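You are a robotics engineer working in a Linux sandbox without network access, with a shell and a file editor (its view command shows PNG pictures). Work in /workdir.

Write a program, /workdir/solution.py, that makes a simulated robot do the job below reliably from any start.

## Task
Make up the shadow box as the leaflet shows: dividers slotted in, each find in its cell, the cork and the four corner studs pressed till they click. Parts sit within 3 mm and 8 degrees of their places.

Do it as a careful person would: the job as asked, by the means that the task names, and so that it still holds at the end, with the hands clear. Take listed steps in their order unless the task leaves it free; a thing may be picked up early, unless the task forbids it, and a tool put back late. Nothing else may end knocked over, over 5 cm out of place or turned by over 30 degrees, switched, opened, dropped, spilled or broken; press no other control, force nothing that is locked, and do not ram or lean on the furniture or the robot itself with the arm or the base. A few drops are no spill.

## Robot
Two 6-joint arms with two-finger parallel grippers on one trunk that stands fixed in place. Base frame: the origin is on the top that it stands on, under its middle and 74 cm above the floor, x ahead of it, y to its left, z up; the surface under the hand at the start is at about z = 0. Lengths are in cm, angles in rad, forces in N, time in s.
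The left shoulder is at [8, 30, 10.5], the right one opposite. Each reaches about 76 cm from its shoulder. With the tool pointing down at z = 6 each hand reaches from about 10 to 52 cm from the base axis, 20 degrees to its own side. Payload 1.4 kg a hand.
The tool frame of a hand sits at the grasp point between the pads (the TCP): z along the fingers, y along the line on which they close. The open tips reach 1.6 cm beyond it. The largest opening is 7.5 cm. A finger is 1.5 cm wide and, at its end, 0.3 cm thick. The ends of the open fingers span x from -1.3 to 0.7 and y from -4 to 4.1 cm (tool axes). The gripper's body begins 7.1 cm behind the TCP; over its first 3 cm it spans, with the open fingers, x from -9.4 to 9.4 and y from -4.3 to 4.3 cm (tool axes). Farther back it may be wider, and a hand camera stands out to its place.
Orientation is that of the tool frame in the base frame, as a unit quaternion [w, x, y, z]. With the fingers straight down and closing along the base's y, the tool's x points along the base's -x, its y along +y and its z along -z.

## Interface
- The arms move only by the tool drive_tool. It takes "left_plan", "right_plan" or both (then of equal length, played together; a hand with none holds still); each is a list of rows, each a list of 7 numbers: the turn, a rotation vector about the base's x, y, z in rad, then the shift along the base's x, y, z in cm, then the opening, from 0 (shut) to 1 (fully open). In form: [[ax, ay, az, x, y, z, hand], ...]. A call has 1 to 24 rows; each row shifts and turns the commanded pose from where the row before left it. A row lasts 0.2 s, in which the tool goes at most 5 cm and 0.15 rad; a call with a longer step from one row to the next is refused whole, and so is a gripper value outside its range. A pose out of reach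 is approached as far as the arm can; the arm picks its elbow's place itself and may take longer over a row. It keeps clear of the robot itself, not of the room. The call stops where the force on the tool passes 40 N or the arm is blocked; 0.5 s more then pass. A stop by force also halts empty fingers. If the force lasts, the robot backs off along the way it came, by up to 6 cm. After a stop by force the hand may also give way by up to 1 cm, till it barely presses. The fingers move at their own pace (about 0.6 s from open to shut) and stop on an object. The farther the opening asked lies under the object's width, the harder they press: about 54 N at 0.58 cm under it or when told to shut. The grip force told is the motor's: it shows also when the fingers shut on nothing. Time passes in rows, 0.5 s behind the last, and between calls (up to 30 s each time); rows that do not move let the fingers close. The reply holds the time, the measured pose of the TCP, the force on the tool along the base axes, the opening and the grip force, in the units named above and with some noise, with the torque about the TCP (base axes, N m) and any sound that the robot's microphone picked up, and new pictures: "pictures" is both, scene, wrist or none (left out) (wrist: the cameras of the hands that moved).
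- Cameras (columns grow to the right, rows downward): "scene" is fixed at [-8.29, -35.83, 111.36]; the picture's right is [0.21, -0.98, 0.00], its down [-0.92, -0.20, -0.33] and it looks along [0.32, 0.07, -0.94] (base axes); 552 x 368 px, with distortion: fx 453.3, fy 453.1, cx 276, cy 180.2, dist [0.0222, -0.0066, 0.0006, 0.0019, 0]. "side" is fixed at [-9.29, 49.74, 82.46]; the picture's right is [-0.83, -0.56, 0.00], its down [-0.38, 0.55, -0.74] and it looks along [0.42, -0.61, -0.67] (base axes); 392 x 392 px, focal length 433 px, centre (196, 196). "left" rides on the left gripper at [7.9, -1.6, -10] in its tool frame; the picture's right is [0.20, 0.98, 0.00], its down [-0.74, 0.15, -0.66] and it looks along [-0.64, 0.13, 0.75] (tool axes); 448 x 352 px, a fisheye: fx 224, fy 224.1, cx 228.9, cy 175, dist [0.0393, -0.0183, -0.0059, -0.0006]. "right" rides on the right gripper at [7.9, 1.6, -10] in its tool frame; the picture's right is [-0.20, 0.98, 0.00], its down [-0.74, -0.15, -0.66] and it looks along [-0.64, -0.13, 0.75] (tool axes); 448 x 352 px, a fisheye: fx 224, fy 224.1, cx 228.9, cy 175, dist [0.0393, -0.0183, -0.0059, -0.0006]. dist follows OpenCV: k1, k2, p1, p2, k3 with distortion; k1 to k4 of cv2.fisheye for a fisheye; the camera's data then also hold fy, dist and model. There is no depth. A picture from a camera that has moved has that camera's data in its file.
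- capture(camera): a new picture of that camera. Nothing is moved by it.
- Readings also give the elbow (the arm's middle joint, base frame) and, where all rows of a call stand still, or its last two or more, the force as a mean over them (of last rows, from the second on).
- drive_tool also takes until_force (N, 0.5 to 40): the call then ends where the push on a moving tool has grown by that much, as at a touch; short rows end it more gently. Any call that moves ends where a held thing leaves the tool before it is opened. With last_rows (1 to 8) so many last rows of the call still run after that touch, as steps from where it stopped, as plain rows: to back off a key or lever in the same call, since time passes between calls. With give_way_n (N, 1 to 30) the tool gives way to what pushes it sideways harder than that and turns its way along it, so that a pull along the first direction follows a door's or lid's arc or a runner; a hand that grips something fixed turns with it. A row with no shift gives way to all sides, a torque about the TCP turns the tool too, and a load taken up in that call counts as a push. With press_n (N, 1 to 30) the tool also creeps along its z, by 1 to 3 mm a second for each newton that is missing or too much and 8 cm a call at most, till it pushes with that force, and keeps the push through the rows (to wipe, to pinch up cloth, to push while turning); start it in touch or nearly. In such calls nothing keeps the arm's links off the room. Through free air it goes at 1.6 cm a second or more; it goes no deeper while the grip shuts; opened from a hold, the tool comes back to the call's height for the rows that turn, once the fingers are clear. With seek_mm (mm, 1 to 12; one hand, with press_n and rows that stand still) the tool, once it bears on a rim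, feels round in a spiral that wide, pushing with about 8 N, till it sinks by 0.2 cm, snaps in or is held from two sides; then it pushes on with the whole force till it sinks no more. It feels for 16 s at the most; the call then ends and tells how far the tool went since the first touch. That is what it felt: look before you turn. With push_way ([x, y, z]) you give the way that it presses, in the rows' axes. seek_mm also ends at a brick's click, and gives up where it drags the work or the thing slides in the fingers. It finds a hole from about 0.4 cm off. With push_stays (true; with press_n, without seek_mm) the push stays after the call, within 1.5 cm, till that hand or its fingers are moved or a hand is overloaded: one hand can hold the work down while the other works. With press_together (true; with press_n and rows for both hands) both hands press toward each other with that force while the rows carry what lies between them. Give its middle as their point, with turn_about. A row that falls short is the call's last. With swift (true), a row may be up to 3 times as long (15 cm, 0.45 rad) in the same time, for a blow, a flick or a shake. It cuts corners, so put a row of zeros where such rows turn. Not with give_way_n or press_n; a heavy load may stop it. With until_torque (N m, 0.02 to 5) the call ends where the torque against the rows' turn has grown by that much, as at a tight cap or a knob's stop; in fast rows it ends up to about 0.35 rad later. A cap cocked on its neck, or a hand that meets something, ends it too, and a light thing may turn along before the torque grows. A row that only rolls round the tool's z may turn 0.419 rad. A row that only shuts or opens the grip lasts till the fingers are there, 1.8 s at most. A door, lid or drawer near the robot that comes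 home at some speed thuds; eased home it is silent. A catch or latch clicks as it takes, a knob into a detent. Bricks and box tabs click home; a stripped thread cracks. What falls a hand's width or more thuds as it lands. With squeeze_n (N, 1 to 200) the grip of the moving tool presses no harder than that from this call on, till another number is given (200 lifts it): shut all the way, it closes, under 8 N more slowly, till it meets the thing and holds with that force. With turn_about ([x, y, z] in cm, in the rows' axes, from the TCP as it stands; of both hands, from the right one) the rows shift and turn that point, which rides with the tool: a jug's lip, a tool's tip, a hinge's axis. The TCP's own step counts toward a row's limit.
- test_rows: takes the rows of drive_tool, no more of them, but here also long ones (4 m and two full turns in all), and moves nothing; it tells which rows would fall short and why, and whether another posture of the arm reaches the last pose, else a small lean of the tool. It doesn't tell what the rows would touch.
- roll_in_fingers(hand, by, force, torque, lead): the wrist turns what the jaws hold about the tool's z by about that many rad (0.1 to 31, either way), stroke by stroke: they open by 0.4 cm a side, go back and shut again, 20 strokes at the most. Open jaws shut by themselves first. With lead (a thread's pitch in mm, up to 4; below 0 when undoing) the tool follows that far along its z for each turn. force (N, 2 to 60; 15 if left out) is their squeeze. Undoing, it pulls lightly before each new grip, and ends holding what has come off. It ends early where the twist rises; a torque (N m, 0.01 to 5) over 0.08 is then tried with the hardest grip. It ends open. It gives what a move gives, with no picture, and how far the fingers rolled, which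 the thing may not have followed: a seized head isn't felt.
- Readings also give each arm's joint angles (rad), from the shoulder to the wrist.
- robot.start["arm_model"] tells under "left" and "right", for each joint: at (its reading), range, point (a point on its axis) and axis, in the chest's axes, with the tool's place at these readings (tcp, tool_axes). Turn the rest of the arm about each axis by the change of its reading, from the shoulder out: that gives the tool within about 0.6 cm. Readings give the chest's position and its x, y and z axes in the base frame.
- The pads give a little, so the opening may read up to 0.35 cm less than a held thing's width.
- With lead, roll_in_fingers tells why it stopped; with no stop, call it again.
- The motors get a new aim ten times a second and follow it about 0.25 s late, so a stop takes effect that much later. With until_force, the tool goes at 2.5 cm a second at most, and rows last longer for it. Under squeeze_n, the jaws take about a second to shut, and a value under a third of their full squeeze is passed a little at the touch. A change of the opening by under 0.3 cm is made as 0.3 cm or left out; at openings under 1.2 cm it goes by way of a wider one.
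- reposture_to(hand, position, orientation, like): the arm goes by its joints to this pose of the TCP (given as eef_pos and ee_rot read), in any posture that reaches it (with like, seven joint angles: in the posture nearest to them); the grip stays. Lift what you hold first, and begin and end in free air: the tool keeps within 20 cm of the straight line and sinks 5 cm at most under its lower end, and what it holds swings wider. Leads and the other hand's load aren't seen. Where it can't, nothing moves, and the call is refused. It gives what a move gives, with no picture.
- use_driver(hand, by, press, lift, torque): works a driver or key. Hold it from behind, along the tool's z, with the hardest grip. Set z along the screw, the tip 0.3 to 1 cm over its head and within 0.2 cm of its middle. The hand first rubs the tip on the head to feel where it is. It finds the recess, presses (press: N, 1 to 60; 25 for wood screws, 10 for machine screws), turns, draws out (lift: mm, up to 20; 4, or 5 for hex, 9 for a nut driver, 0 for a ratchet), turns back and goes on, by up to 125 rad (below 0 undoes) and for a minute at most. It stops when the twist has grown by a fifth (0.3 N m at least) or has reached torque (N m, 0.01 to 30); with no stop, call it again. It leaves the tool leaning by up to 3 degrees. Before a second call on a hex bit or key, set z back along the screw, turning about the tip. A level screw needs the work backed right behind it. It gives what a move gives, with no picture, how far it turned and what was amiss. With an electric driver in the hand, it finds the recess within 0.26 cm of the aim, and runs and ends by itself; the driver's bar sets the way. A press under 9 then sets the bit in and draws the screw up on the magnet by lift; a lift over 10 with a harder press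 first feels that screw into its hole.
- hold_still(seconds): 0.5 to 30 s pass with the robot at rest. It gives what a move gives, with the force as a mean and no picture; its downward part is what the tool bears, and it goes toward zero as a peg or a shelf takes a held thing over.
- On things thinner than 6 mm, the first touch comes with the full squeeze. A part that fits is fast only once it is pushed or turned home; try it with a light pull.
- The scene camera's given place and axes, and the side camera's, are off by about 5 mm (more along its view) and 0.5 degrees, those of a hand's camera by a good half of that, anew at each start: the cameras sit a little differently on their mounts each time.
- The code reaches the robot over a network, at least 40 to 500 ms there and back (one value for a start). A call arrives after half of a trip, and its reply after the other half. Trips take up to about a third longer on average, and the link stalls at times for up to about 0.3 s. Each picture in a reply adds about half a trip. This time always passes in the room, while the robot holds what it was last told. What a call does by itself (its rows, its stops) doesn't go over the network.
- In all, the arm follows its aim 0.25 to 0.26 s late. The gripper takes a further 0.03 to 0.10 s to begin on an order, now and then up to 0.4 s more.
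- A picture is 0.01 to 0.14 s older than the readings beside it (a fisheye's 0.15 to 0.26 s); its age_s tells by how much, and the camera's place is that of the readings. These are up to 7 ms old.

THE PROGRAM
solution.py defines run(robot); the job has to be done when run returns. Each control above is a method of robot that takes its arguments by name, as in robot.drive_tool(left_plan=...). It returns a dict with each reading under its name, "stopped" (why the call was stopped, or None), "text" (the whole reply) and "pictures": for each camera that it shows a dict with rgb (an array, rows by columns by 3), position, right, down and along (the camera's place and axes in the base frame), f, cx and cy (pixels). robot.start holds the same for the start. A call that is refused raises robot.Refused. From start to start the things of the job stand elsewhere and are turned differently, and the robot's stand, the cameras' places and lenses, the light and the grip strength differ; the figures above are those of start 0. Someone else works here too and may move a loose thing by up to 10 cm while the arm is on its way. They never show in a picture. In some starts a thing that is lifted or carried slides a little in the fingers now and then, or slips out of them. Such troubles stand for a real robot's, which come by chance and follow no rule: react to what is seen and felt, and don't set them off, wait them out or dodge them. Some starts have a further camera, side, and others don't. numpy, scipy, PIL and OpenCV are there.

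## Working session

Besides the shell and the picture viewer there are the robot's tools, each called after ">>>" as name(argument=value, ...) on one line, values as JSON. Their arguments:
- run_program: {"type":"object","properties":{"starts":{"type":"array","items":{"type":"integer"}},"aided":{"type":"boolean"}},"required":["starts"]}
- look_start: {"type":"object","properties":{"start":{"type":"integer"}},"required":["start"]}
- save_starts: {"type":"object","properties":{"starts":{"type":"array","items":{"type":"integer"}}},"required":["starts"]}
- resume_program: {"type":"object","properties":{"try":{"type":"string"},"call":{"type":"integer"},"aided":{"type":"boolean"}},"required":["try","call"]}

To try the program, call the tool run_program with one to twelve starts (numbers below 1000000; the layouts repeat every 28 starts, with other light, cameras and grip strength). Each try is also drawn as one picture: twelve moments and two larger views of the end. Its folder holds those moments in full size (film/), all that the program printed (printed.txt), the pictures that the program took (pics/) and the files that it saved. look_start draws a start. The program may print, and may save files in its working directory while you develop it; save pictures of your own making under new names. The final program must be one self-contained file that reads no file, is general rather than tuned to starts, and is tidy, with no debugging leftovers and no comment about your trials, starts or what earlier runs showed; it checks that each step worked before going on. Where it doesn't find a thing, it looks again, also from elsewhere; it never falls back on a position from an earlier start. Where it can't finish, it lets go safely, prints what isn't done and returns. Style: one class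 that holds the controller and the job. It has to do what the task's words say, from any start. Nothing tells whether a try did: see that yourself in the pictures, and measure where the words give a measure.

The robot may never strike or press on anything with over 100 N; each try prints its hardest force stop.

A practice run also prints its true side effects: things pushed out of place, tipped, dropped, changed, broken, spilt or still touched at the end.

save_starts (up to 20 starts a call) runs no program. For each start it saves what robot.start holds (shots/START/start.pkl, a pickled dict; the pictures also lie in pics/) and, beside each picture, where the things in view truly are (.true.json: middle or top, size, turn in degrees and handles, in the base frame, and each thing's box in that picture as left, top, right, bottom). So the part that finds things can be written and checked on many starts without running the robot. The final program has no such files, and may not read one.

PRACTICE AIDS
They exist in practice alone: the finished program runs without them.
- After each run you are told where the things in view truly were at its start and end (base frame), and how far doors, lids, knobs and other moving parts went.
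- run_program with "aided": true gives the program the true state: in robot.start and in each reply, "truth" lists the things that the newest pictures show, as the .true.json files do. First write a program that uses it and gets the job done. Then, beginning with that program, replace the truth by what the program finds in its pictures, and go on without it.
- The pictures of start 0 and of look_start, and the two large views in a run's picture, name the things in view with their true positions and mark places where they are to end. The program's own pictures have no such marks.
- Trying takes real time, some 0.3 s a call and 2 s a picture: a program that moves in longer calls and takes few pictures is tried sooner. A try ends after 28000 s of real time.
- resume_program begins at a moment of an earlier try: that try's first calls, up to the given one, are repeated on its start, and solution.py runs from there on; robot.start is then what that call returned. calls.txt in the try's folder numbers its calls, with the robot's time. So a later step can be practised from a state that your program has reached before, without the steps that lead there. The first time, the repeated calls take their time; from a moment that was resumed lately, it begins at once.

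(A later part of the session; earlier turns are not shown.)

```bash
cd /workdir; cat src/d_vision.py src/e_things.py
```

```text
# --------------------------------------------------------------------------------------------- vision

def lens_of(picture):
    return (picture["f"], picture.get("fy", picture["f"]), picture["cx"], picture["cy"],
            tuple(picture.get("dist", [0] * 5)), picture.get("model") == "fisheye", picture["rgb"].shape[:2])


def project(lens, points):
    """The pixels of points given in the camera's axes."""
    fx, fy, cx, cy, k, fisheye, _ = lens
    x, y, z = np.moveaxis(points, -1, 0)
    if fisheye:
        radius = np.hypot(x, y) + 1e-12
        angle = np.arctan2(radius, z)
        scale = angle * np.polyval([*k[::-1], 1], np.minimum(angle, 1.2) ** 2) / radius
        return np.stack([x * scale * fx + cx, y * scale * fy + cy], -1)
    x, y = x / np.maximum(z, 1e-3), y / np.maximum(z, 1e-3)
    square = np.minimum(x * x + y * y, 1)
    scale = np.polyval([k[4], k[1], k[0], 1], square) + 2 * k[2] * np.clip(y, -1, 1) + 2 * k[3] * np.clip(x, -1, 1)
    return np.stack([(x * scale + k[3] * square) * fx + cx, (y * scale + k[2] * square) * fy + cy], -1)


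@lru_cache(maxsize=8)
def pixel_rays(lens):
    """The unit ray of every pixel, in the camera's axes."""
    fx, fy, cx, cy, _, fisheye, shape = lens
    pixels = np.indices(shape)[::-1].transpose(1, 2, 0)
    plane = (pixels - (cx, cy)) / (fx, fy)
    for _ in range(8):
        radius = norm(plane, axis=2, keepdims=True)
        rays = np.dstack([plane * np.sinc(radius / np.pi), np.cos(radius)] if fisheye else [plane, np.ones(shape)])
        plane = plane + (pixels - project(lens, rays)) / (fx, fy)
    return (rays / norm(rays, axis=2, keepdims=True)).astype(np.float32)


def sample(image, pixels, outside=0.0):
    """The image's values at pixels of shape (rows, columns, 2)."""
    return cv2.remap(image, pixels.astype(np.float32), None, cv2.INTER_LINEAR, borderValue=(outside,) * 3)


def edge_strength(image, pixels, normals, reach, drawn):
    """Steps along the normals, and how strong an edge, or a light stroke, lies at each of them."""
    steps = np.arange(-reach - 2, reach + 2.01, 0.5)
    across = pixels[:, None] + normals[:, None] * steps[:, None]
    along = (normals[:, ::-1] * (-1, 1))[:, None] * 0.8
    colour = sum(cv2.remap(image, (across + side * along).astype(np.float32), None, cv2.INTER_CUBIC,
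                           borderMode=cv2.BORDER_REPLICATE) for side in (-1, 0, 1)) / 3
    if drawn:
        change = np.maximum(gaussian_filter1d(colour, 1.5, axis=1) - gaussian_filter1d(colour, 3.0, axis=1), 0) * 2
    else:
        change = gaussian_filter1d(colour, 1.0 if reach < 4 else 2.0, axis=1, order=1) * 2
    return steps, norm(change, axis=2) / (colour.mean((1, 2))[:, None] + 40)


def seen_edges(view, solid, T, others=()):
    """The edge points of the model at pose T in the camera's axes that show, their pixels and their normals."""
    eye = inverse(T)[:3, 3]
    edges = edges_of(solid, eye)
    edges = edges[~hides(solid, eye, edges[:, :3])]
    points = apply(T, edges[:, :3])
    pixels = project(view.lens, points)
    tangents = (project(view.lens, points + 0.01 * edges[:, 3:] @ T[:3, :3].T) - pixels) * 100
    length = norm(tangents, axis=1)
    keep = (length * norm(points, axis=1) > 0.25 * view.lens[0]) & (sample(view.clear, pixels[None])[0] > 200)
    for other, where in others:
        back = inverse(where)
        keep &= ~hides(other, back[:3, 3], apply(back, points), 0.12)
    return edges[keep, :3], pixels[keep], (tangents[:, ::-1] * (1, -1) / (length[:, None] + 1e-9))[keep]


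def match_edges(view, pixels, normals, reach, drawn=False):
    """For each edge point: how far along its normal the picture's edge lies, and how much that counts."""
    steps, strength = edge_strength(view.image, pixels, normals, reach, drawn)
    before, here, after = strength[:, :-2], strength[:, 1:-1], strength[:, 2:]
    steps = steps[1:-1]
    merit = ((here >= before) & (here > after) & (abs(steps) <= reach)) * here ** 0.7 * np.exp(-0.5 * (steps / reach) ** 2)
    best = np.arange(len(pixels)), merit.argmax(1)
    fraction = 0.25 * (before[best] - after[best]) / np.minimum(before[best] - 2 * here[best] + after[best], -1e-9)
    weight = np.minimum(1, here[best] / 0.15) * (merit[best] > 0) * (here[best] > 0.035)
    return steps[best[1]] + np.clip(fraction, -0.25, 0.25), weight


def edge_jacobian(lens, T, points, normals):
    """How the points move along their normals with a [shift, turn] of the model."""
    moved = project(lens, apply(T, points[None] + np.r_[np.zeros((1, 3)), np.eye(3) * 1e-3][:, None]))
    slope = ((moved[1:] - moved[0]) * normals).sum(2).T * 1e3
    return np.c_[slope, np.cross(points, slope)]


def fit(view, solid, expected, spread, reaches, start=None, others=()):
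    """Fit the model's pose in the camera's axes to the picture's edges.

    It is expected with the given spread (standard deviations or a covariance of [shift, turn]). Returns the
    pose, the information that the picture holds on it, and the share of its edge points that were found.
    """
    T = expected if start is None else start
    prior = np.diag(np.array(spread, float) ** -2) if np.ndim(spread) == 1 else np.linalg.inv(spread)
    result = Record(pose=T, information=np.zeros((6, 6)), share=0.0, count=0)
    for reach in reaches:
        points, pixels, normals = seen_edges(view, solid, T, others)
        if len(points) < 8:
            break
        misses, weight = match_edges(view, pixels, normals, reach, solid.drawn)
        J = edge_jacobian(view.lens, T, points, normals)
        scale, step = max(0.35, reach / 4), np.zeros(6)
        for turn in range(5):
            robust = weight ** 2 / (1 + ((misses - J @ step) / (scale if turn else 3 * scale)) ** 2) / (2 * scale) ** 2
            information = J.T @ (J * robust[:, None])
            step = np.linalg.solve(information + prior, J.T @ (robust * misses) - prior @ offset(expected, T))
        T = nudged(T, step)
        found = (abs(misses - J @ step) < 0.7) * np.minimum(1, 2 * weight)
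        result = Record(pose=T, information=information, share=found.mean(), count=found.sum())
    return result


def edge_field(view, drawn):
    """The direction of edges, or of light strokes, as (cos, sin) of twice its angle; it fades where they are weak."""
    smooth = np.log(cv2.GaussianBlur(view.image, (0, 0), 0.8) + 20)
    if drawn:
        xx, xy, yy = (cv2.Sobel(smooth.mean(2), -1, *order) / -4 for order in ((2, 0), (1, 1), (0, 2)))
        scale = (xx + yy > 0) / (np.hypot(xx - yy, 2 * xy) + 0.08)
    else:
        dx, dy = cv2.Sobel(smooth, -1, 1, 0) / 8, cv2.Sobel(smooth, -1, 0, 1) / 8
        xx, xy, yy = (dx * dx).sum(2), (dx * dy).sum(2), (dy * dy).sum(2)
        scale = 1 / (xx + yy + 0.006)
    return (np.dstack([xx - yy, 2 * xy]) * (scale * (view.clear > 200))[..., None]).astype(np.float32)


def scan(view, solid, T, reach, turns=(0,), spacing=0.3, others=()):
    """Poses of the model, shifted in its plane by up to reach and turned, that suit the edges; the best first."""
    field = cv2.GaussianBlur(edge_field(view, solid.drawn), (0, 0), 0.25 * spacing * view.lens[0] / norm(T[:3, 3]))
    steps = np.arange(-round(reach / spacing), round(reach / spacing) + 1) * spacing
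    shifts = np.stack(np.meshgrid(steps, steps, [0]), -1).reshape(-1, 3)
    found = []
    for turn in turns:
        points, _, normals = seen_edges(view, solid, T @ flat_pose(0, 0, turn), others)
        if len(points) >= 8:
            some = np.linspace(0, len(points) - 1, min(250, len(points))).astype(int)
            pixels = project(view.lens, apply(T, apply(flat_pose(0, 0, turn), points[some]) + shifts[:, None]))
            x, y = normals[some].T
            score = (sample(field, pixels) * np.c_[x * x - y * y, 2 * x * y]).sum(2).mean(1).reshape(len(steps), -1)
            peaks = np.flatnonzero(score >= cv2.dilate(score, np.ones((3, 3), np.uint8)))
            found += [(score.flat[peak], T @ flat_pose(*shifts[peak, :2], turn)) for peak in peaks]
    return [where for _, where in sorted(found, key=lambda pair: -pair[0])]


# ------------------------------------------------------------------------------------------ the things

FLOOR, RIM = 0.66, 3.14
BOX_LENGTH, BOX_WIDTH, INNER_LENGTH, INNER_WIDTH = 12.9, 7.2, 11.8, 6.1  # all from the middle
CORNER_PINS = [(i * 12.35, j * 6.65) for i, j in ((-1, -1), (-1, 1), (1, 1), (1, -1))]


def cell(column, row):
    """The middle of a cell; columns count from the leaflet's left, row 1 is the far one and -1 the near one."""
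    return (column - 1.5) * 6, row * 3.15


def box_model():
    cones, blocks, lines = [], [], []

    def post(place, radius, bottom, top, rounded=False):
        cones.append((*place, radius, radius, bottom, top - rounded * radius * 0.6))
        lines.extend([circle(*place, radius, bottom, 0.4), circle(*place, radius * (0.7 if rounded else 1), top, 0.4)])

    def block(place, a, b, bottom, top):
        blocks.append((*place, a, b, bottom, top))
        lines.append(block_edges(*blocks[-1]))

    for place in (cell(0, 1), cell(3, -1)):
        post(place, 0.28, FLOOR, 2.52, rounded=True)
    for place in (cell(0, -1), cell(3, 1)):
        post(place, 0.79, FLOOR, 2.13)
        post(place, 0.285, 2.13, 4.1, rounded=True)
    post(cell(2, 1), 1.43, FLOOR, 1.29)
    lines.append(circle(*cell(2, 1), 1.06, 1.29, 0.4))
    post(cell(2, -1), 1.05, FLOOR, 1.56)
    post(cell(2, -1), 0.52, 1.56, 2.96, rounded=True)
    block(cell(1, 1), 0.79, 1.49, FLOOR, 2.31)
    block(cell(1, 1), 0.27, 0.77, 2.31, 2.78)
    block(cell(1, -1), 1.48, 2.59, FLOOR, 2.46)
    lines.append(rectangle(*cell(1, -1), 1.14, 2.26, 2.46))
    cones += [(*place, 0.17, 0.17, RIM, 3.7) for place in CORNER_PINS]
    lines.append(rectangle(0, 0, BOX_LENGTH, BOX_WIDTH, RIM))
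    for side in (-1, 1):
        blocks += [(side * 12.35, 0, 0.55, BOX_WIDTH, 0, RIM), (0, side * 6.65, BOX_LENGTH, 0.55, 0, RIM)]
        for x in (-9, -3, 3, 9):
            lines += [rectangle(x * 1.004, side * 3.19, 2.68, 2.87, FLOOR, 0.75),
                      line((x - 2.5, side * INNER_WIDTH, RIM), (x + 2.5, side * INNER_WIDTH, RIM), 0.6)]
        for other in (-1, 1):
            x, y = side * INNER_LENGTH, side * INNER_WIDTH
            lines += [line((x, other * 0.5, RIM), (x, other * 5.8, RIM), 0.6),
                      line((x, other * 0.23, 1), (x, other * 0.23, RIM), 0.7)]
            lines += [line((slot + other * 0.23, y, 1), (slot + other * 0.23, y, RIM), 0.7) for slot in (-6, 0, 6)]
    return model(cones, blocks, lines)


def open_fingers_model():
    """The outline of the fully open fingers as a hand's camera sees them, in the tool's axes."""
    lines = []
    for side in (-1, 1):
        outer, knee, shoulder, back, middle, root, tip, tip_end = (
            (x, side * (FULL_OPENING / 2 + y), z) for x, y, z in
            ((0.63, 0.298, 1.3), (0.66, 0.731, -1.25), (0.678, 2.192, -4.8), (-0.504, -0.018, 1.5),
             (-3.264, 0.097, -1.6), (-5.355, 0.249, -4), (0.522, 0, 1.6), (0.522, 0.12, 1.6)))
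        lines += [line(outer, knee, 0.3), line(knee, shoulder), line(back, middle), line(middle, root, 0.7),
                  line(tip, tip_end, 0.04)]
    return model(lines=lines)


def fingers_model(opening):
    """The fingers and the front of the gripper's body as blocks, in the tool's axes."""
    levels, backs, thicknesses = np.array(FINGER_SECTIONS)[::-1].T
    blocks = [(-4.3, 0, 5.1, 4.3, -11, -6.5)]
    for z in np.arange(TIP, -6.5, -0.45):
        back, thickness = np.interp(z - 0.3, levels, backs), np.interp(z - 0.3, levels, thicknesses)
        blocks += [((0.66 + back) / 2, side * (opening + thickness) / 2, (0.66 - back) / 2, thickness / 2, z - 0.45, z)
                   for side in (-1, 1)]
    return model(blocks=blocks)


def rack_model():
    clips = [(i * 4, y + j * 0.53, 0.78, 0.27, PLATE, 1.2) for i in (-1, 1) for j in (-1, 1) for y in (-6.75, -2.25, 2.25, 6.75)]
    return model(blocks=[(0, 0, RACK_WIDTH, RACK_LENGTH, 0, PLATE), *clips])


def divider_model(half_length, notches, from_top):
    """A strip that stands on its edge along x, notched to half its height."""
    open_side, whole_side, middle = (2.55, 0.03, 1.27) if from_top else (0.03, 2.55, 1.3)
    ends = [-half_length, *[x + side * 0.26 for x in notches for side in (-1, 1)], half_length]
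    corners, blocks = [], [(0, 0, half_length, 0.205, *sorted((whole_side, middle)))]
    for a, b in zip(ends[::2], ends[1::2]):
        corners += [(a, middle), (a, open_side), (b, open_side), (b, middle)]
        blocks.append(((a + b) / 2, 0, (b - a) / 2, 0.205, 0.03, 2.55))
    corners[0], corners[-1] = (-half_length, whole_side), (half_length, whole_side)
    lines = []
    for (x, z), (next_x, next_z) in zip(corners, corners[1:] + corners[:1]):
        lines += [line((x, y, z), (next_x, y, next_z), 0.7 if z == next_z else 0.25) for y in (-0.205, 0.205)]
        lines.append(line((x, -0.16, z), (x, 0.16, z), 0.05))
    return model(blocks=blocks, lines=lines)


def disc_model(radius):
    return turned_model([(radius, radius, 0.03, 0.77)], [(radius, 0.03), (radius, 0.77), (0.36, 0.77)])


def cog_model(teeth, radius, half_tooth):
    tooth = [(radius - 0.23, -half_tooth), (radius, -half_tooth), (radius, half_tooth), (radius - 0.23, half_tooth)]
    corners = [corner for k in range(teeth) for corner in tooth @ flat_pose(0, 0, -2 * np.pi * (k + 0.6) / teeth)[:2, :2]]
    return model([(0, 0, radius - 0.05, radius - 0.05, 0, 0.78)], lines=[outline(corners, 0.78, 1), circle(0, 0, 0.36, 0.78, 0.22)])


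def domino_model():
    pips = [circle(i * 0.55, j * 1.1 + i * 0.55, 0.165, 0.86) for i in (-1, 0, 1) for j in (-1, 1)]
    block = (0, 0, 1.085, 2.18, 0.03, 0.86)
    return model(blocks=[block], lines=[block_edges(*block, 0.3), *pips])


def mask_model():
    """The mask with its hair toward y: the strokes of its outline, ears, face, brows, eyes, nose, hair and mouth."""
    strokes = [[(0, 2.22), (0.34, 2.01), (0.69, 1.68), (0.95, 1.16), (1.1, 0.51), (1.08, -0.49), (1.03, -0.97),
                (0.82, -1.44), (0.52, -1.87), (0, -2.21)],
               [(1.27, 0.08), (1.45, -0.19), (1.47, -0.52), (1.28, -0.92), (1.1, -0.98)],
               [(0.54, 1.5), (0.71, 0.91), (0.79, 0.36), (0.78, -0.89), (0.6, -1.39), (0.43, -1.77)],
               [(0, -0.06), (0.35, 0.33), (0.72, 0.33)], [(0.17, -0.2), (0.52, -0.13), (0.7, 0)],
               [(0.13, -0.3), (0.13, -0.87), (0.24, -1.13), (0, -1.25)], [(0, 0.55), (0.37, 0.9), (0.6, 0.89)],
               [(0, 1.52), (0.55, 1.62)], [(0, -1.52), (0.3, -1.57), (0, -1.77)]]
    lines = [outline(np.multiply(stroke, (side, 1)), 0.88, 0.22, closed=False) for stroke in strokes for side in (-1, 1)]
    return model([(0, y, 0.8, 0.8, 0, 0.87) for y in (-1.45, 1.45)],
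                 [(0, 0, 1.12, 1.4, 0, 0.87), (0, -0.42, 1.5, 0.45, 0, 0.87)], lines, drawn=True)


PLATE, RACK_LENGTH, RACK_WIDTH = 0.5, 8.5, 5.5
BOX, RACK, OPEN_FINGERS = box_model(), rack_model(), open_fingers_model()
SPOOL = turned_model([(1.17, 1.17, 0, 0.33), (1.14, 1.14, 0.33, 2.47), (1.17, 1.17, 2.47, 2.8)],
                     [(1.17, 0), (1.17, 2.47), (1.17, 2.8), (0.355, 2.8)])
BOTTLE = turned_model([(0.94, 0.94, 0, 2.0), (0.8, 0.81, 2.0, 2.97)], [(0.94, 0), (0.94, 2.0), (0.81, 2.97), (0.6, 3.1)])
CORK = turned_model([(0.38, 0.6, 0, 0.4), (0.7, 0.78, 0.4, 1.4)], [(0.38, 0), (0.7, 0.4), (0.78, 1.4)])
THIMBLE = turned_model([(0.93, 0.62, 0, 2.13)], [(0.93, 0), (0.605, 2.13)])
STUD = turned_model([(0.62, 0.62, 0, 0.56)], [(0.62, 0)], dome=(0.62, 0.56, 0.42))


def kind_of(name, solid, width, colour, goals, entry, band, period=0.0, holds=((0, 0, 0),), pressed=False, play=0.05):
    """A kind of part.

    Its colour is (warmth, greenness). Its goals are its bottom's poses in the box, and it meets what takes it
    at the height entry, where it may be off by play. The fingers take it by the band between two heights, at one of its holds (x, y, the
    tool's yaw). Its period is the least turn that leaves it as it was; a round part has none.
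    """
    height = sum(solid.dome[1:]) if solid.dome else solid.lines[:, 2].max()
    steps = np.arange(-90, 91) * 0.15
    plane = np.stack(np.meshgrid(steps, steps[70:111], [0]), -1).reshape(-1, 3)
    tall = (0, 0, 0, 0, -9, 9)
    gap = distance_to(model(solid.cones + tall, solid.blocks + tall), plane)
    spins = [flat_pose(0, 0, turn) for turn in np.arange(0, 2 * np.pi - 0.01, period or 15 * DEG)]
    return Record(name=name, solid=solid, width=width, colour=colour, goals=goals, entry=entry, band=band, period=period,
                  holds=holds, spins=spins, pressed=pressed, play=play, racked=width < 1, height=height,
                  radius=norm(plane[gap < 0.1], axis=1).max(), face=plane[gap < -min(0.3, 0.35 * width)] + (0, 0, height),
                  around=plane[(gap > 0.35) & (gap < 0.8), :2])


def in_cell(column, row, z):
    return [flat_pose(*cell(column, row), 0, z)]


def between_teeth(teeth):
    """The hold that puts two teeth against each finger."""
    return [(0, 0, 2 * np.pi * 0.1 / teeth + np.pi / 2)]


WOOD = (0.46, 0.08)
KINDS = [  # in the leaflet's order
    kind_of("long divider", divider_model(12.13, (-6, 0, 6), True), 0.4, WOOD, [flat_pose(0, 0, 0, FLOOR)], RIM, (1.3, 2.55),
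            np.pi, [(-4.2, 0, 0), (1.6, 0, 0)]),
    kind_of("short divider", divider_model(6.41, (0,), False), 0.4, WOOD, [flat_pose(x, 0, np.pi / 2, FLOOR) for x in (-6, 0, 6)],
            RIM, (1.3, 2.55), np.pi, [(-2.2, 0, 0)]),
    kind_of("bottle", BOTTLE, 2.0, (-0.8, -0.1), in_cell(2, 1, FLOOR), 1.29, (1.0, 2.0)),
    kind_of("teal spool", SPOOL, 2.35, (-0.85, 0.42), in_cell(3, -1, FLOOR), 2.52, (1.5, 2.8), play=0.1),
    kind_of("red spool", SPOOL, 2.35, (0.93, -0.42), in_cell(0, 1, FLOOR), 2.52, (1.5, 2.8), play=0.1),
    kind_of("cork", CORK, 1.6, (0.69, 0.12), in_cell(2, 1, FLOOR + 2.6), FLOOR + 3.1, (0.7, 1.4), pressed=True, play=0.1),
    kind_of("large bead", disc_model(1.46), 3.0, (0.78, 0.03), in_cell(0, -1, 2.13), 4.1, (0.1, 0.8), play=0.1),
    kind_of("large cog", cog_model(14, 1.66, 0.18), 3.35, (0.74, 0.22), in_cell(3, 1, 2.13), 4.1, (0.1, 0.8),
            2 * np.pi / 14, between_teeth(14), play=0.1),
    kind_of("small bead", disc_model(1.0), 2.1, (0.05, 0.43), in_cell(0, -1, 2.93), 4.1, (0.15, 0.8), play=0.1),
    kind_of("small cog", cog_model(10, 1.12, 0.16), 2.25, (-0.06, 0.01), in_cell(3, 1, 2.93), 4.1, (0.15, 0.8),
            2 * np.pi / 10, between_teeth(10), play=0.1),
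    kind_of("thimble", THIMBLE, 1.75, (0.0, 0.035), in_cell(2, -1, 1.56), 2.96, (0.3, 1.1), play=0.1),
    kind_of("domino", domino_model(), 2.2, (-0.02, 0.03), in_cell(1, -1, 2.16), 2.46, (0.35, 0.9), np.pi, [(0, 0, np.pi / 2)]),
    kind_of("mask", mask_model(), 3.1, (0.05, 0.01), in_cell(1, 1, 2.31), 2.78, (0.1, 0.9),
            2 * np.pi, [(0, -0.37, -np.pi / 2), (0, -0.37, np.pi / 2)]),
    kind_of("corner stud", STUD, 1.25, (0.88, 0.29), [flat_pose(*pin, 0, RIM) for pin in CORNER_PINS], 3.7, (0.15, 0.6),
            pressed=True)]
CELL_POINTS = np.array([(x, y, 2) for x in np.linspace(-12, 12, 7) for y in (-6, 0, 6)])
PAD = np.array([(x, 0, z) for z in np.arange(TIP, -1.3, -0.05) for x in np.arange(0.63, -3, -0.05)
                if x > np.interp(z, (-1.25, TIP), (-3.0, -0.5))])


def hold_pose(kind, hold, lean):
    """The tool's pose in a part's axes: the fingers' lowest corner at the foot of its band, the pads' middle at the hold."""
    T = tool_pose((0, 0, 0), 0, lean)
    pad = apply(T, PAD)
    lift = kind.band[0] - pad[:, 2].min()
    touching = pad[pad[:, 2] + lift < min(kind.band[1], kind.band[0] + 0.8)]
    return flat_pose(*hold) @ shifted(T, (-touching[:, 0].mean(), 0, lift))


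LEAFLET_WIDTH, LEAFLET_HEIGHT, LEAFLET_LEAN = 21.0, 28.0, 30 * DEG  # half the width; the height along its slope


def leaflet_gap(points):
    """The distance of points from the leaflet and its stand; its foot lies along y and it leans toward x."""
    x, y, z = points.T
    sin, cos = np.sin(LEAFLET_LEAN), np.cos(LEAFLET_LEAN)
    gaps = np.stack([np.maximum(z * sin - x * cos, x - 22), abs(y) - LEAFLET_WIDTH, z - LEAFLET_HEIGHT * cos])
    return norm(np.maximum(gaps, 0), axis=0) + np.minimum(gaps.max(0), 0)
```

```bash
cd /workdir; cat src/f_search.py
```

```text
# ------------------------------------------------------------------------------------ finding things

WARMTH, GREEN, LIGHT = range(3)
GRID = np.stack(np.meshgrid(np.arange(-25.0, 86), np.arange(-90.0, 91), indexing="ij"), -1)


def colours(image):
    """Warmth, greenness and lightness of each pixel; warmth and lightness are counted from the table's."""
    red, green, blue = cv2.split(np.log(cv2.GaussianBlur(image, (0, 0), 0.7) + 4))
    tones = np.dstack([red - blue, green - (red + blue) / 2, (red + green + blue) / 3])
    table = (abs(tones[..., GREEN] - 0.14) < 0.04) & (tones[..., LIGHT] > 3.9) & (abs(tones[..., WARMTH] - 0.2) < 0.45)
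    return tones - (np.median(tones[table], 0) if table.sum() > 500 else (0.15, 0, 4.9)) * np.array([1, 0, 1], np.float32)


def table_likeness(tones):
    """From -1 on other things to 1 on the green table."""
    return np.clip(np.minimum((tones[..., GREEN] - 0.085) / 0.025, (0.3 - abs(tones[..., WARMTH])) / 0.08), -1, 1)


def top_view(views, measure, z, grid=GRID, steepest=0.25):
    """A measure of the pixels' colours, laid on the level plane at height z and averaged over the views."""
    total, weights = np.zeros(grid.shape[:2]), np.zeros(grid.shape[:2])
    for view in views:
        points = np.dstack([grid, np.full(grid.shape[:2], z)])
        local = apply(inverse(view.camera), points)
        pixels = project(view.lens, local)
        slope = (view.camera[2, 3] - z) / norm(local, axis=2)
        weight = (sample(view.clear, pixels) > 200) * (slope > steepest) * slope ** 2
        total += weight * measure(sample(view.tones, pixels))
        weights += weight
    return total / (weights + 0.03)


def best_matches(layers, yaws, allowed=True, grid=GRID, count=1):
    """The flat poses at which a pattern scores highest, the best first.

    A layer is (top view, points, weight); its score is the weight times the view's mean under the points.
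    """
    spacing = grid[1, 0, 0] - grid[0, 0, 0]
    half = int(max(norm(points, axis=1).max() for _, points, _ in layers) / spacing) + 1
    best, best_yaw = np.full(grid.shape[:2], -9, np.float32), np.zeros(grid.shape[:2])
    for yaw in yaws:
        score = 0
        for picture, points, weight in layers:
            kernel = np.zeros((2 * half + 1,) * 2, np.float32)
            cells = np.round(points @ flat_pose(0, 0, yaw)[:2, :2].T / spacing).astype(int) + half
            np.add.at(kernel, tuple(cells.T), weight / len(points))
            score = score + cv2.filter2D(picture.astype(np.float32), -1, kernel, borderType=cv2.BORDER_CONSTANT)
        better = allowed & (score > best)
        best[better], best_yaw[better] = score[better], yaw
    peaks = np.argwhere((best >= cv2.dilate(best, np.ones((9, 9), np.uint8))) & (best > -9))
    return [flat_pose(*grid[i, j], best_yaw[i, j]) for i, j in peaks[np.argsort(-best[tuple(peaks.T)])[:count]]]


def ring(a, b, margins):
    return np.vstack([rectangle(0, 0, a + margin, b + margin, 0, 1)[:, :2] for margin in margins])


def find_leaflet(views):
    """The leaflet's foot: a leaning sheet that hides the table, with table in front of it and beside it."""
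    across = np.arange(-LEAFLET_WIDTH + 0.7, LEAFLET_WIDTH, 1.4)
    beside = np.array([side * (LEAFLET_WIDTH + gap) for side in (-1, 1) for gap in (0.7, 1.7, 2.7)])
    front = np.array([(x, y) for x in (-0.7, -1.7, -2.7) for y in across])
    layers = [(top_view(views, table_likeness, 0), front, 2.0)]
    for z in (0.8, 2.5, 6, 11, 17):
        picture, x = top_view(views, table_likeness, z, steepest=0.1), z * np.tan(LEAFLET_LEAN)
        inside = np.r_[across, across[:2], across[-2:]]
        layers += [(picture, np.c_[0 * inside + x, inside], -1.0), (picture, np.c_[0 * beside + x, beside], 0.4)]
    return best_matches(layers, np.arange(-75, 76, 3) * DEG, norm(GRID, axis=2) > 20)[0]


def find_box(views, allowed=True):
    """The box up to a half turn: a dark rim round light cells, with table all round it."""
    cells = np.array([np.add(cell(column, row), (i, j)) for column in range(4) for row in (-1, 1)
                      for i in (-1.5, 0, 1.5) for j in (-1.5, 0, 1.5)])
    light = top_view(views, lambda tones: np.clip(tones[..., LIGHT] + 0.25, -0.4, 0.4), 2)
    low, high = (top_view(views, table_likeness, z) for z in (0, RIM))
    around, rim = ring(BOX_LENGTH, BOX_WIDTH, (0.6, 1.6)), ring(BOX_LENGTH, BOX_WIDTH, (-0.6,))
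    layers = [(low, around, 1.0), (high, around, 1.0), (low, rim, -1.0), (high, rim, -1.0), (high, cells, -0.5),
              (light, cells, 2.0), (light, rim, -2.0)]
    return best_matches(layers, np.arange(0, 180, 4) * DEG, allowed)[0]


def find_rack(views, allowed):
    """The dividers' rack: a dark brown plate with table all round it."""
    plate = np.array([(x, y) for x in np.arange(-5, 5.1) for y in np.arange(-8, 8.1)])
    table = top_view(views, table_likeness, PLATE)
    brown = top_view(views, lambda tones: np.clip(tones[..., WARMTH] * 5, 0, 1), PLATE)
    layers = [(table, plate, -1.0), (brown, plate, 1.0), (table, ring(RACK_WIDTH, RACK_LENGTH, (0.7, 1.7)), 2.0)]
    return best_matches(layers, np.arange(0, 180, 3) * DEG, allowed)[0]


def colour_likeness(kind, tones):
    """From 0 to 1: how like the kind's colour these are. Glare and shade change strong colours most."""
    warmth, green = kind.colour
    return np.exp(-0.5 * ((tones[..., WARMTH] - warmth) / (0.12 + 0.27 * abs(warmth))) ** 2
                  - 0.5 * ((tones[..., GREEN] - green) / (0.04 + 0.2 * abs(green))) ** 2)


def tones_at(view, points):
    """The colours of those points, given in the camera's axes, that the picture shows."""
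    pixels = project(view.lens, points)[None]
    return sample(view.tones, pixels)[0, sample(view.clear, pixels)[0] > 200]


def looks_like(kind, view, T):
    """From 0 to 1: whether the top of a part at pose T in the camera's axes shows, and in the kind's colour."""
    tones = tones_at(view, apply(T, kind.face))
    if not len(tones):
        return 0.0
    return min(1.0, 1.6 * colour_likeness(kind, np.median(tones, 0)) ** 0.5) * min(1.0, 2.5 * len(tones) / len(kind.face))


def stands_on_table(kind, view, T, others):
    """From 0 to 1: whether the table shows round a part at pose T in the camera's axes."""
    points = apply(T, np.c_[kind.around, np.zeros(len(kind.around))])
    for solid, where in [(kind.solid, T), *others]:
        back = inverse(where)
        points = points[~hides(solid, back[:3, 3], apply(back, points), 0.2)]
    tones = tones_at(view, points) if len(points) else points
    return min(1.0, 0.3 + 1.2 * np.mean(tones[:, GREEN] > 0.085) * np.mean(abs(tones[:, WARMTH]) < 0.35)) if len(tones) else 0.8


def find_candidates(kind, views, grid, allowed, count):
    """Poses on the table or the rack where something of the kind's colour and outline seems to stand."""
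    z = PLATE * kind.racked
    picture = top_view(views, lambda tones: colour_likeness(kind, tones), z + kind.height * 0.7, grid, 0.45)
    layers = [(picture, kind.face[:, :2], 1.0), (picture, kind.around, -0.8)]
    if not kind.racked:
        layers.append((top_view(views, table_likeness, 0, grid, 0.45), kind.around * (1 + 0.6 / kind.radius), 0.2))
    found = best_matches(layers, np.arange(0, np.pi, 0.45 / kind.radius if kind.radius > 2 else np.pi), allowed, grid, count)
    return [raised(where, z) for where in found]


def table_edge(views):
    """The convex outline of the table as far as it was seen, as rows of (normal, distance)."""
    seen = (top_view(views, table_likeness, 0, steepest=0.4) > 0.3).astype(np.uint8)
    seen = cv2.morphologyEx(seen, cv2.MORPH_OPEN, np.ones((5, 5), np.uint8))
    feet = [SHOULDER[hand][:2] + (x, y) for hand in HANDS for x in (-24, 10) for y in (-8, 8)]
    corners = cv2.convexHull(np.vstack([GRID[seen > 0], feet]).astype(np.float32))[:, 0]
    sides = np.roll(corners, -1, 0) - corners
    normals = sides[:, ::-1] * (1, -1) / norm(sides, axis=1, keepdims=True)
    return np.c_[normals, (normals * corners).sum(1)]


def clear_pixels(lens, camera, spheres, gripper=None):
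    """Where a picture isn't taken up by the robot. The gripper is its pose in the camera's axes and its opening."""
    rays = pixel_rays(lens)
    centres = apply(inverse(camera), spheres[:, :3])
    distances = norm(centres, axis=1)
    limits = np.sqrt(np.maximum(distances ** 2 - spheres[:, 3] ** 2, 1))
    coarse = (rays[::2, ::2] @ centres.T.astype(np.float32) < limits).all(2).astype(np.uint8) * 255
    clear = cv2.resize(coarse, rays.shape[1::-1], interpolation=cv2.INTER_NEAREST)
    if gripper:
        where, opening = gripper
        clear[rays[..., 2] < 0.51] = 0
        pieces = [finger[i:i + 2].reshape(-1, 3) for finger in finger_points(opening, FINGER_SECTIONS)
                  for i in range(len(finger) - 1)]
        pieces += [[(x, y + dy, z) for x in (0.8, -9) for dy in (0, 2) for z in (-6, -11)] for y in range(-5, 5, 2)]
        for piece in pieces:
            cv2.fillConvexPoly(clear, cv2.convexHull(project(lens, apply(where, piece)).round().astype(np.int32)), 0)
    return cv2.erode(clear, np.ones((5, 5), np.uint8), borderValue=0)


def estimate(mean, covariance, clues, start):
    """The state and its covariance that best explain the clues, each a (residual function, information)."""
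    state, prior = start, np.linalg.inv(covariance)
    for _ in range(3):
        normal, pull = prior.copy(), prior @ (mean - state)
        for residual, information in clues:
            miss, J = linearised(residual, state)
            weighted = J.T @ information / (1 + miss @ information @ miss / (16 * len(miss)))
            normal += weighted @ J
            pull -= weighted @ miss
        state = state + np.linalg.solve(normal, pull)
    return state, np.linalg.inv(normal)


def surprise(clue, state):
    """How badly a state explains a clue: the squared miss in its standard deviations."""
    residual, information = clue
    return residual(state) @ information @ residual(state)


def linearised(function, state):
    value = function(state)
    return value, np.array([function(state + step) - value for step in np.eye(len(state)) * 5e-4]).T / 5e-4
```

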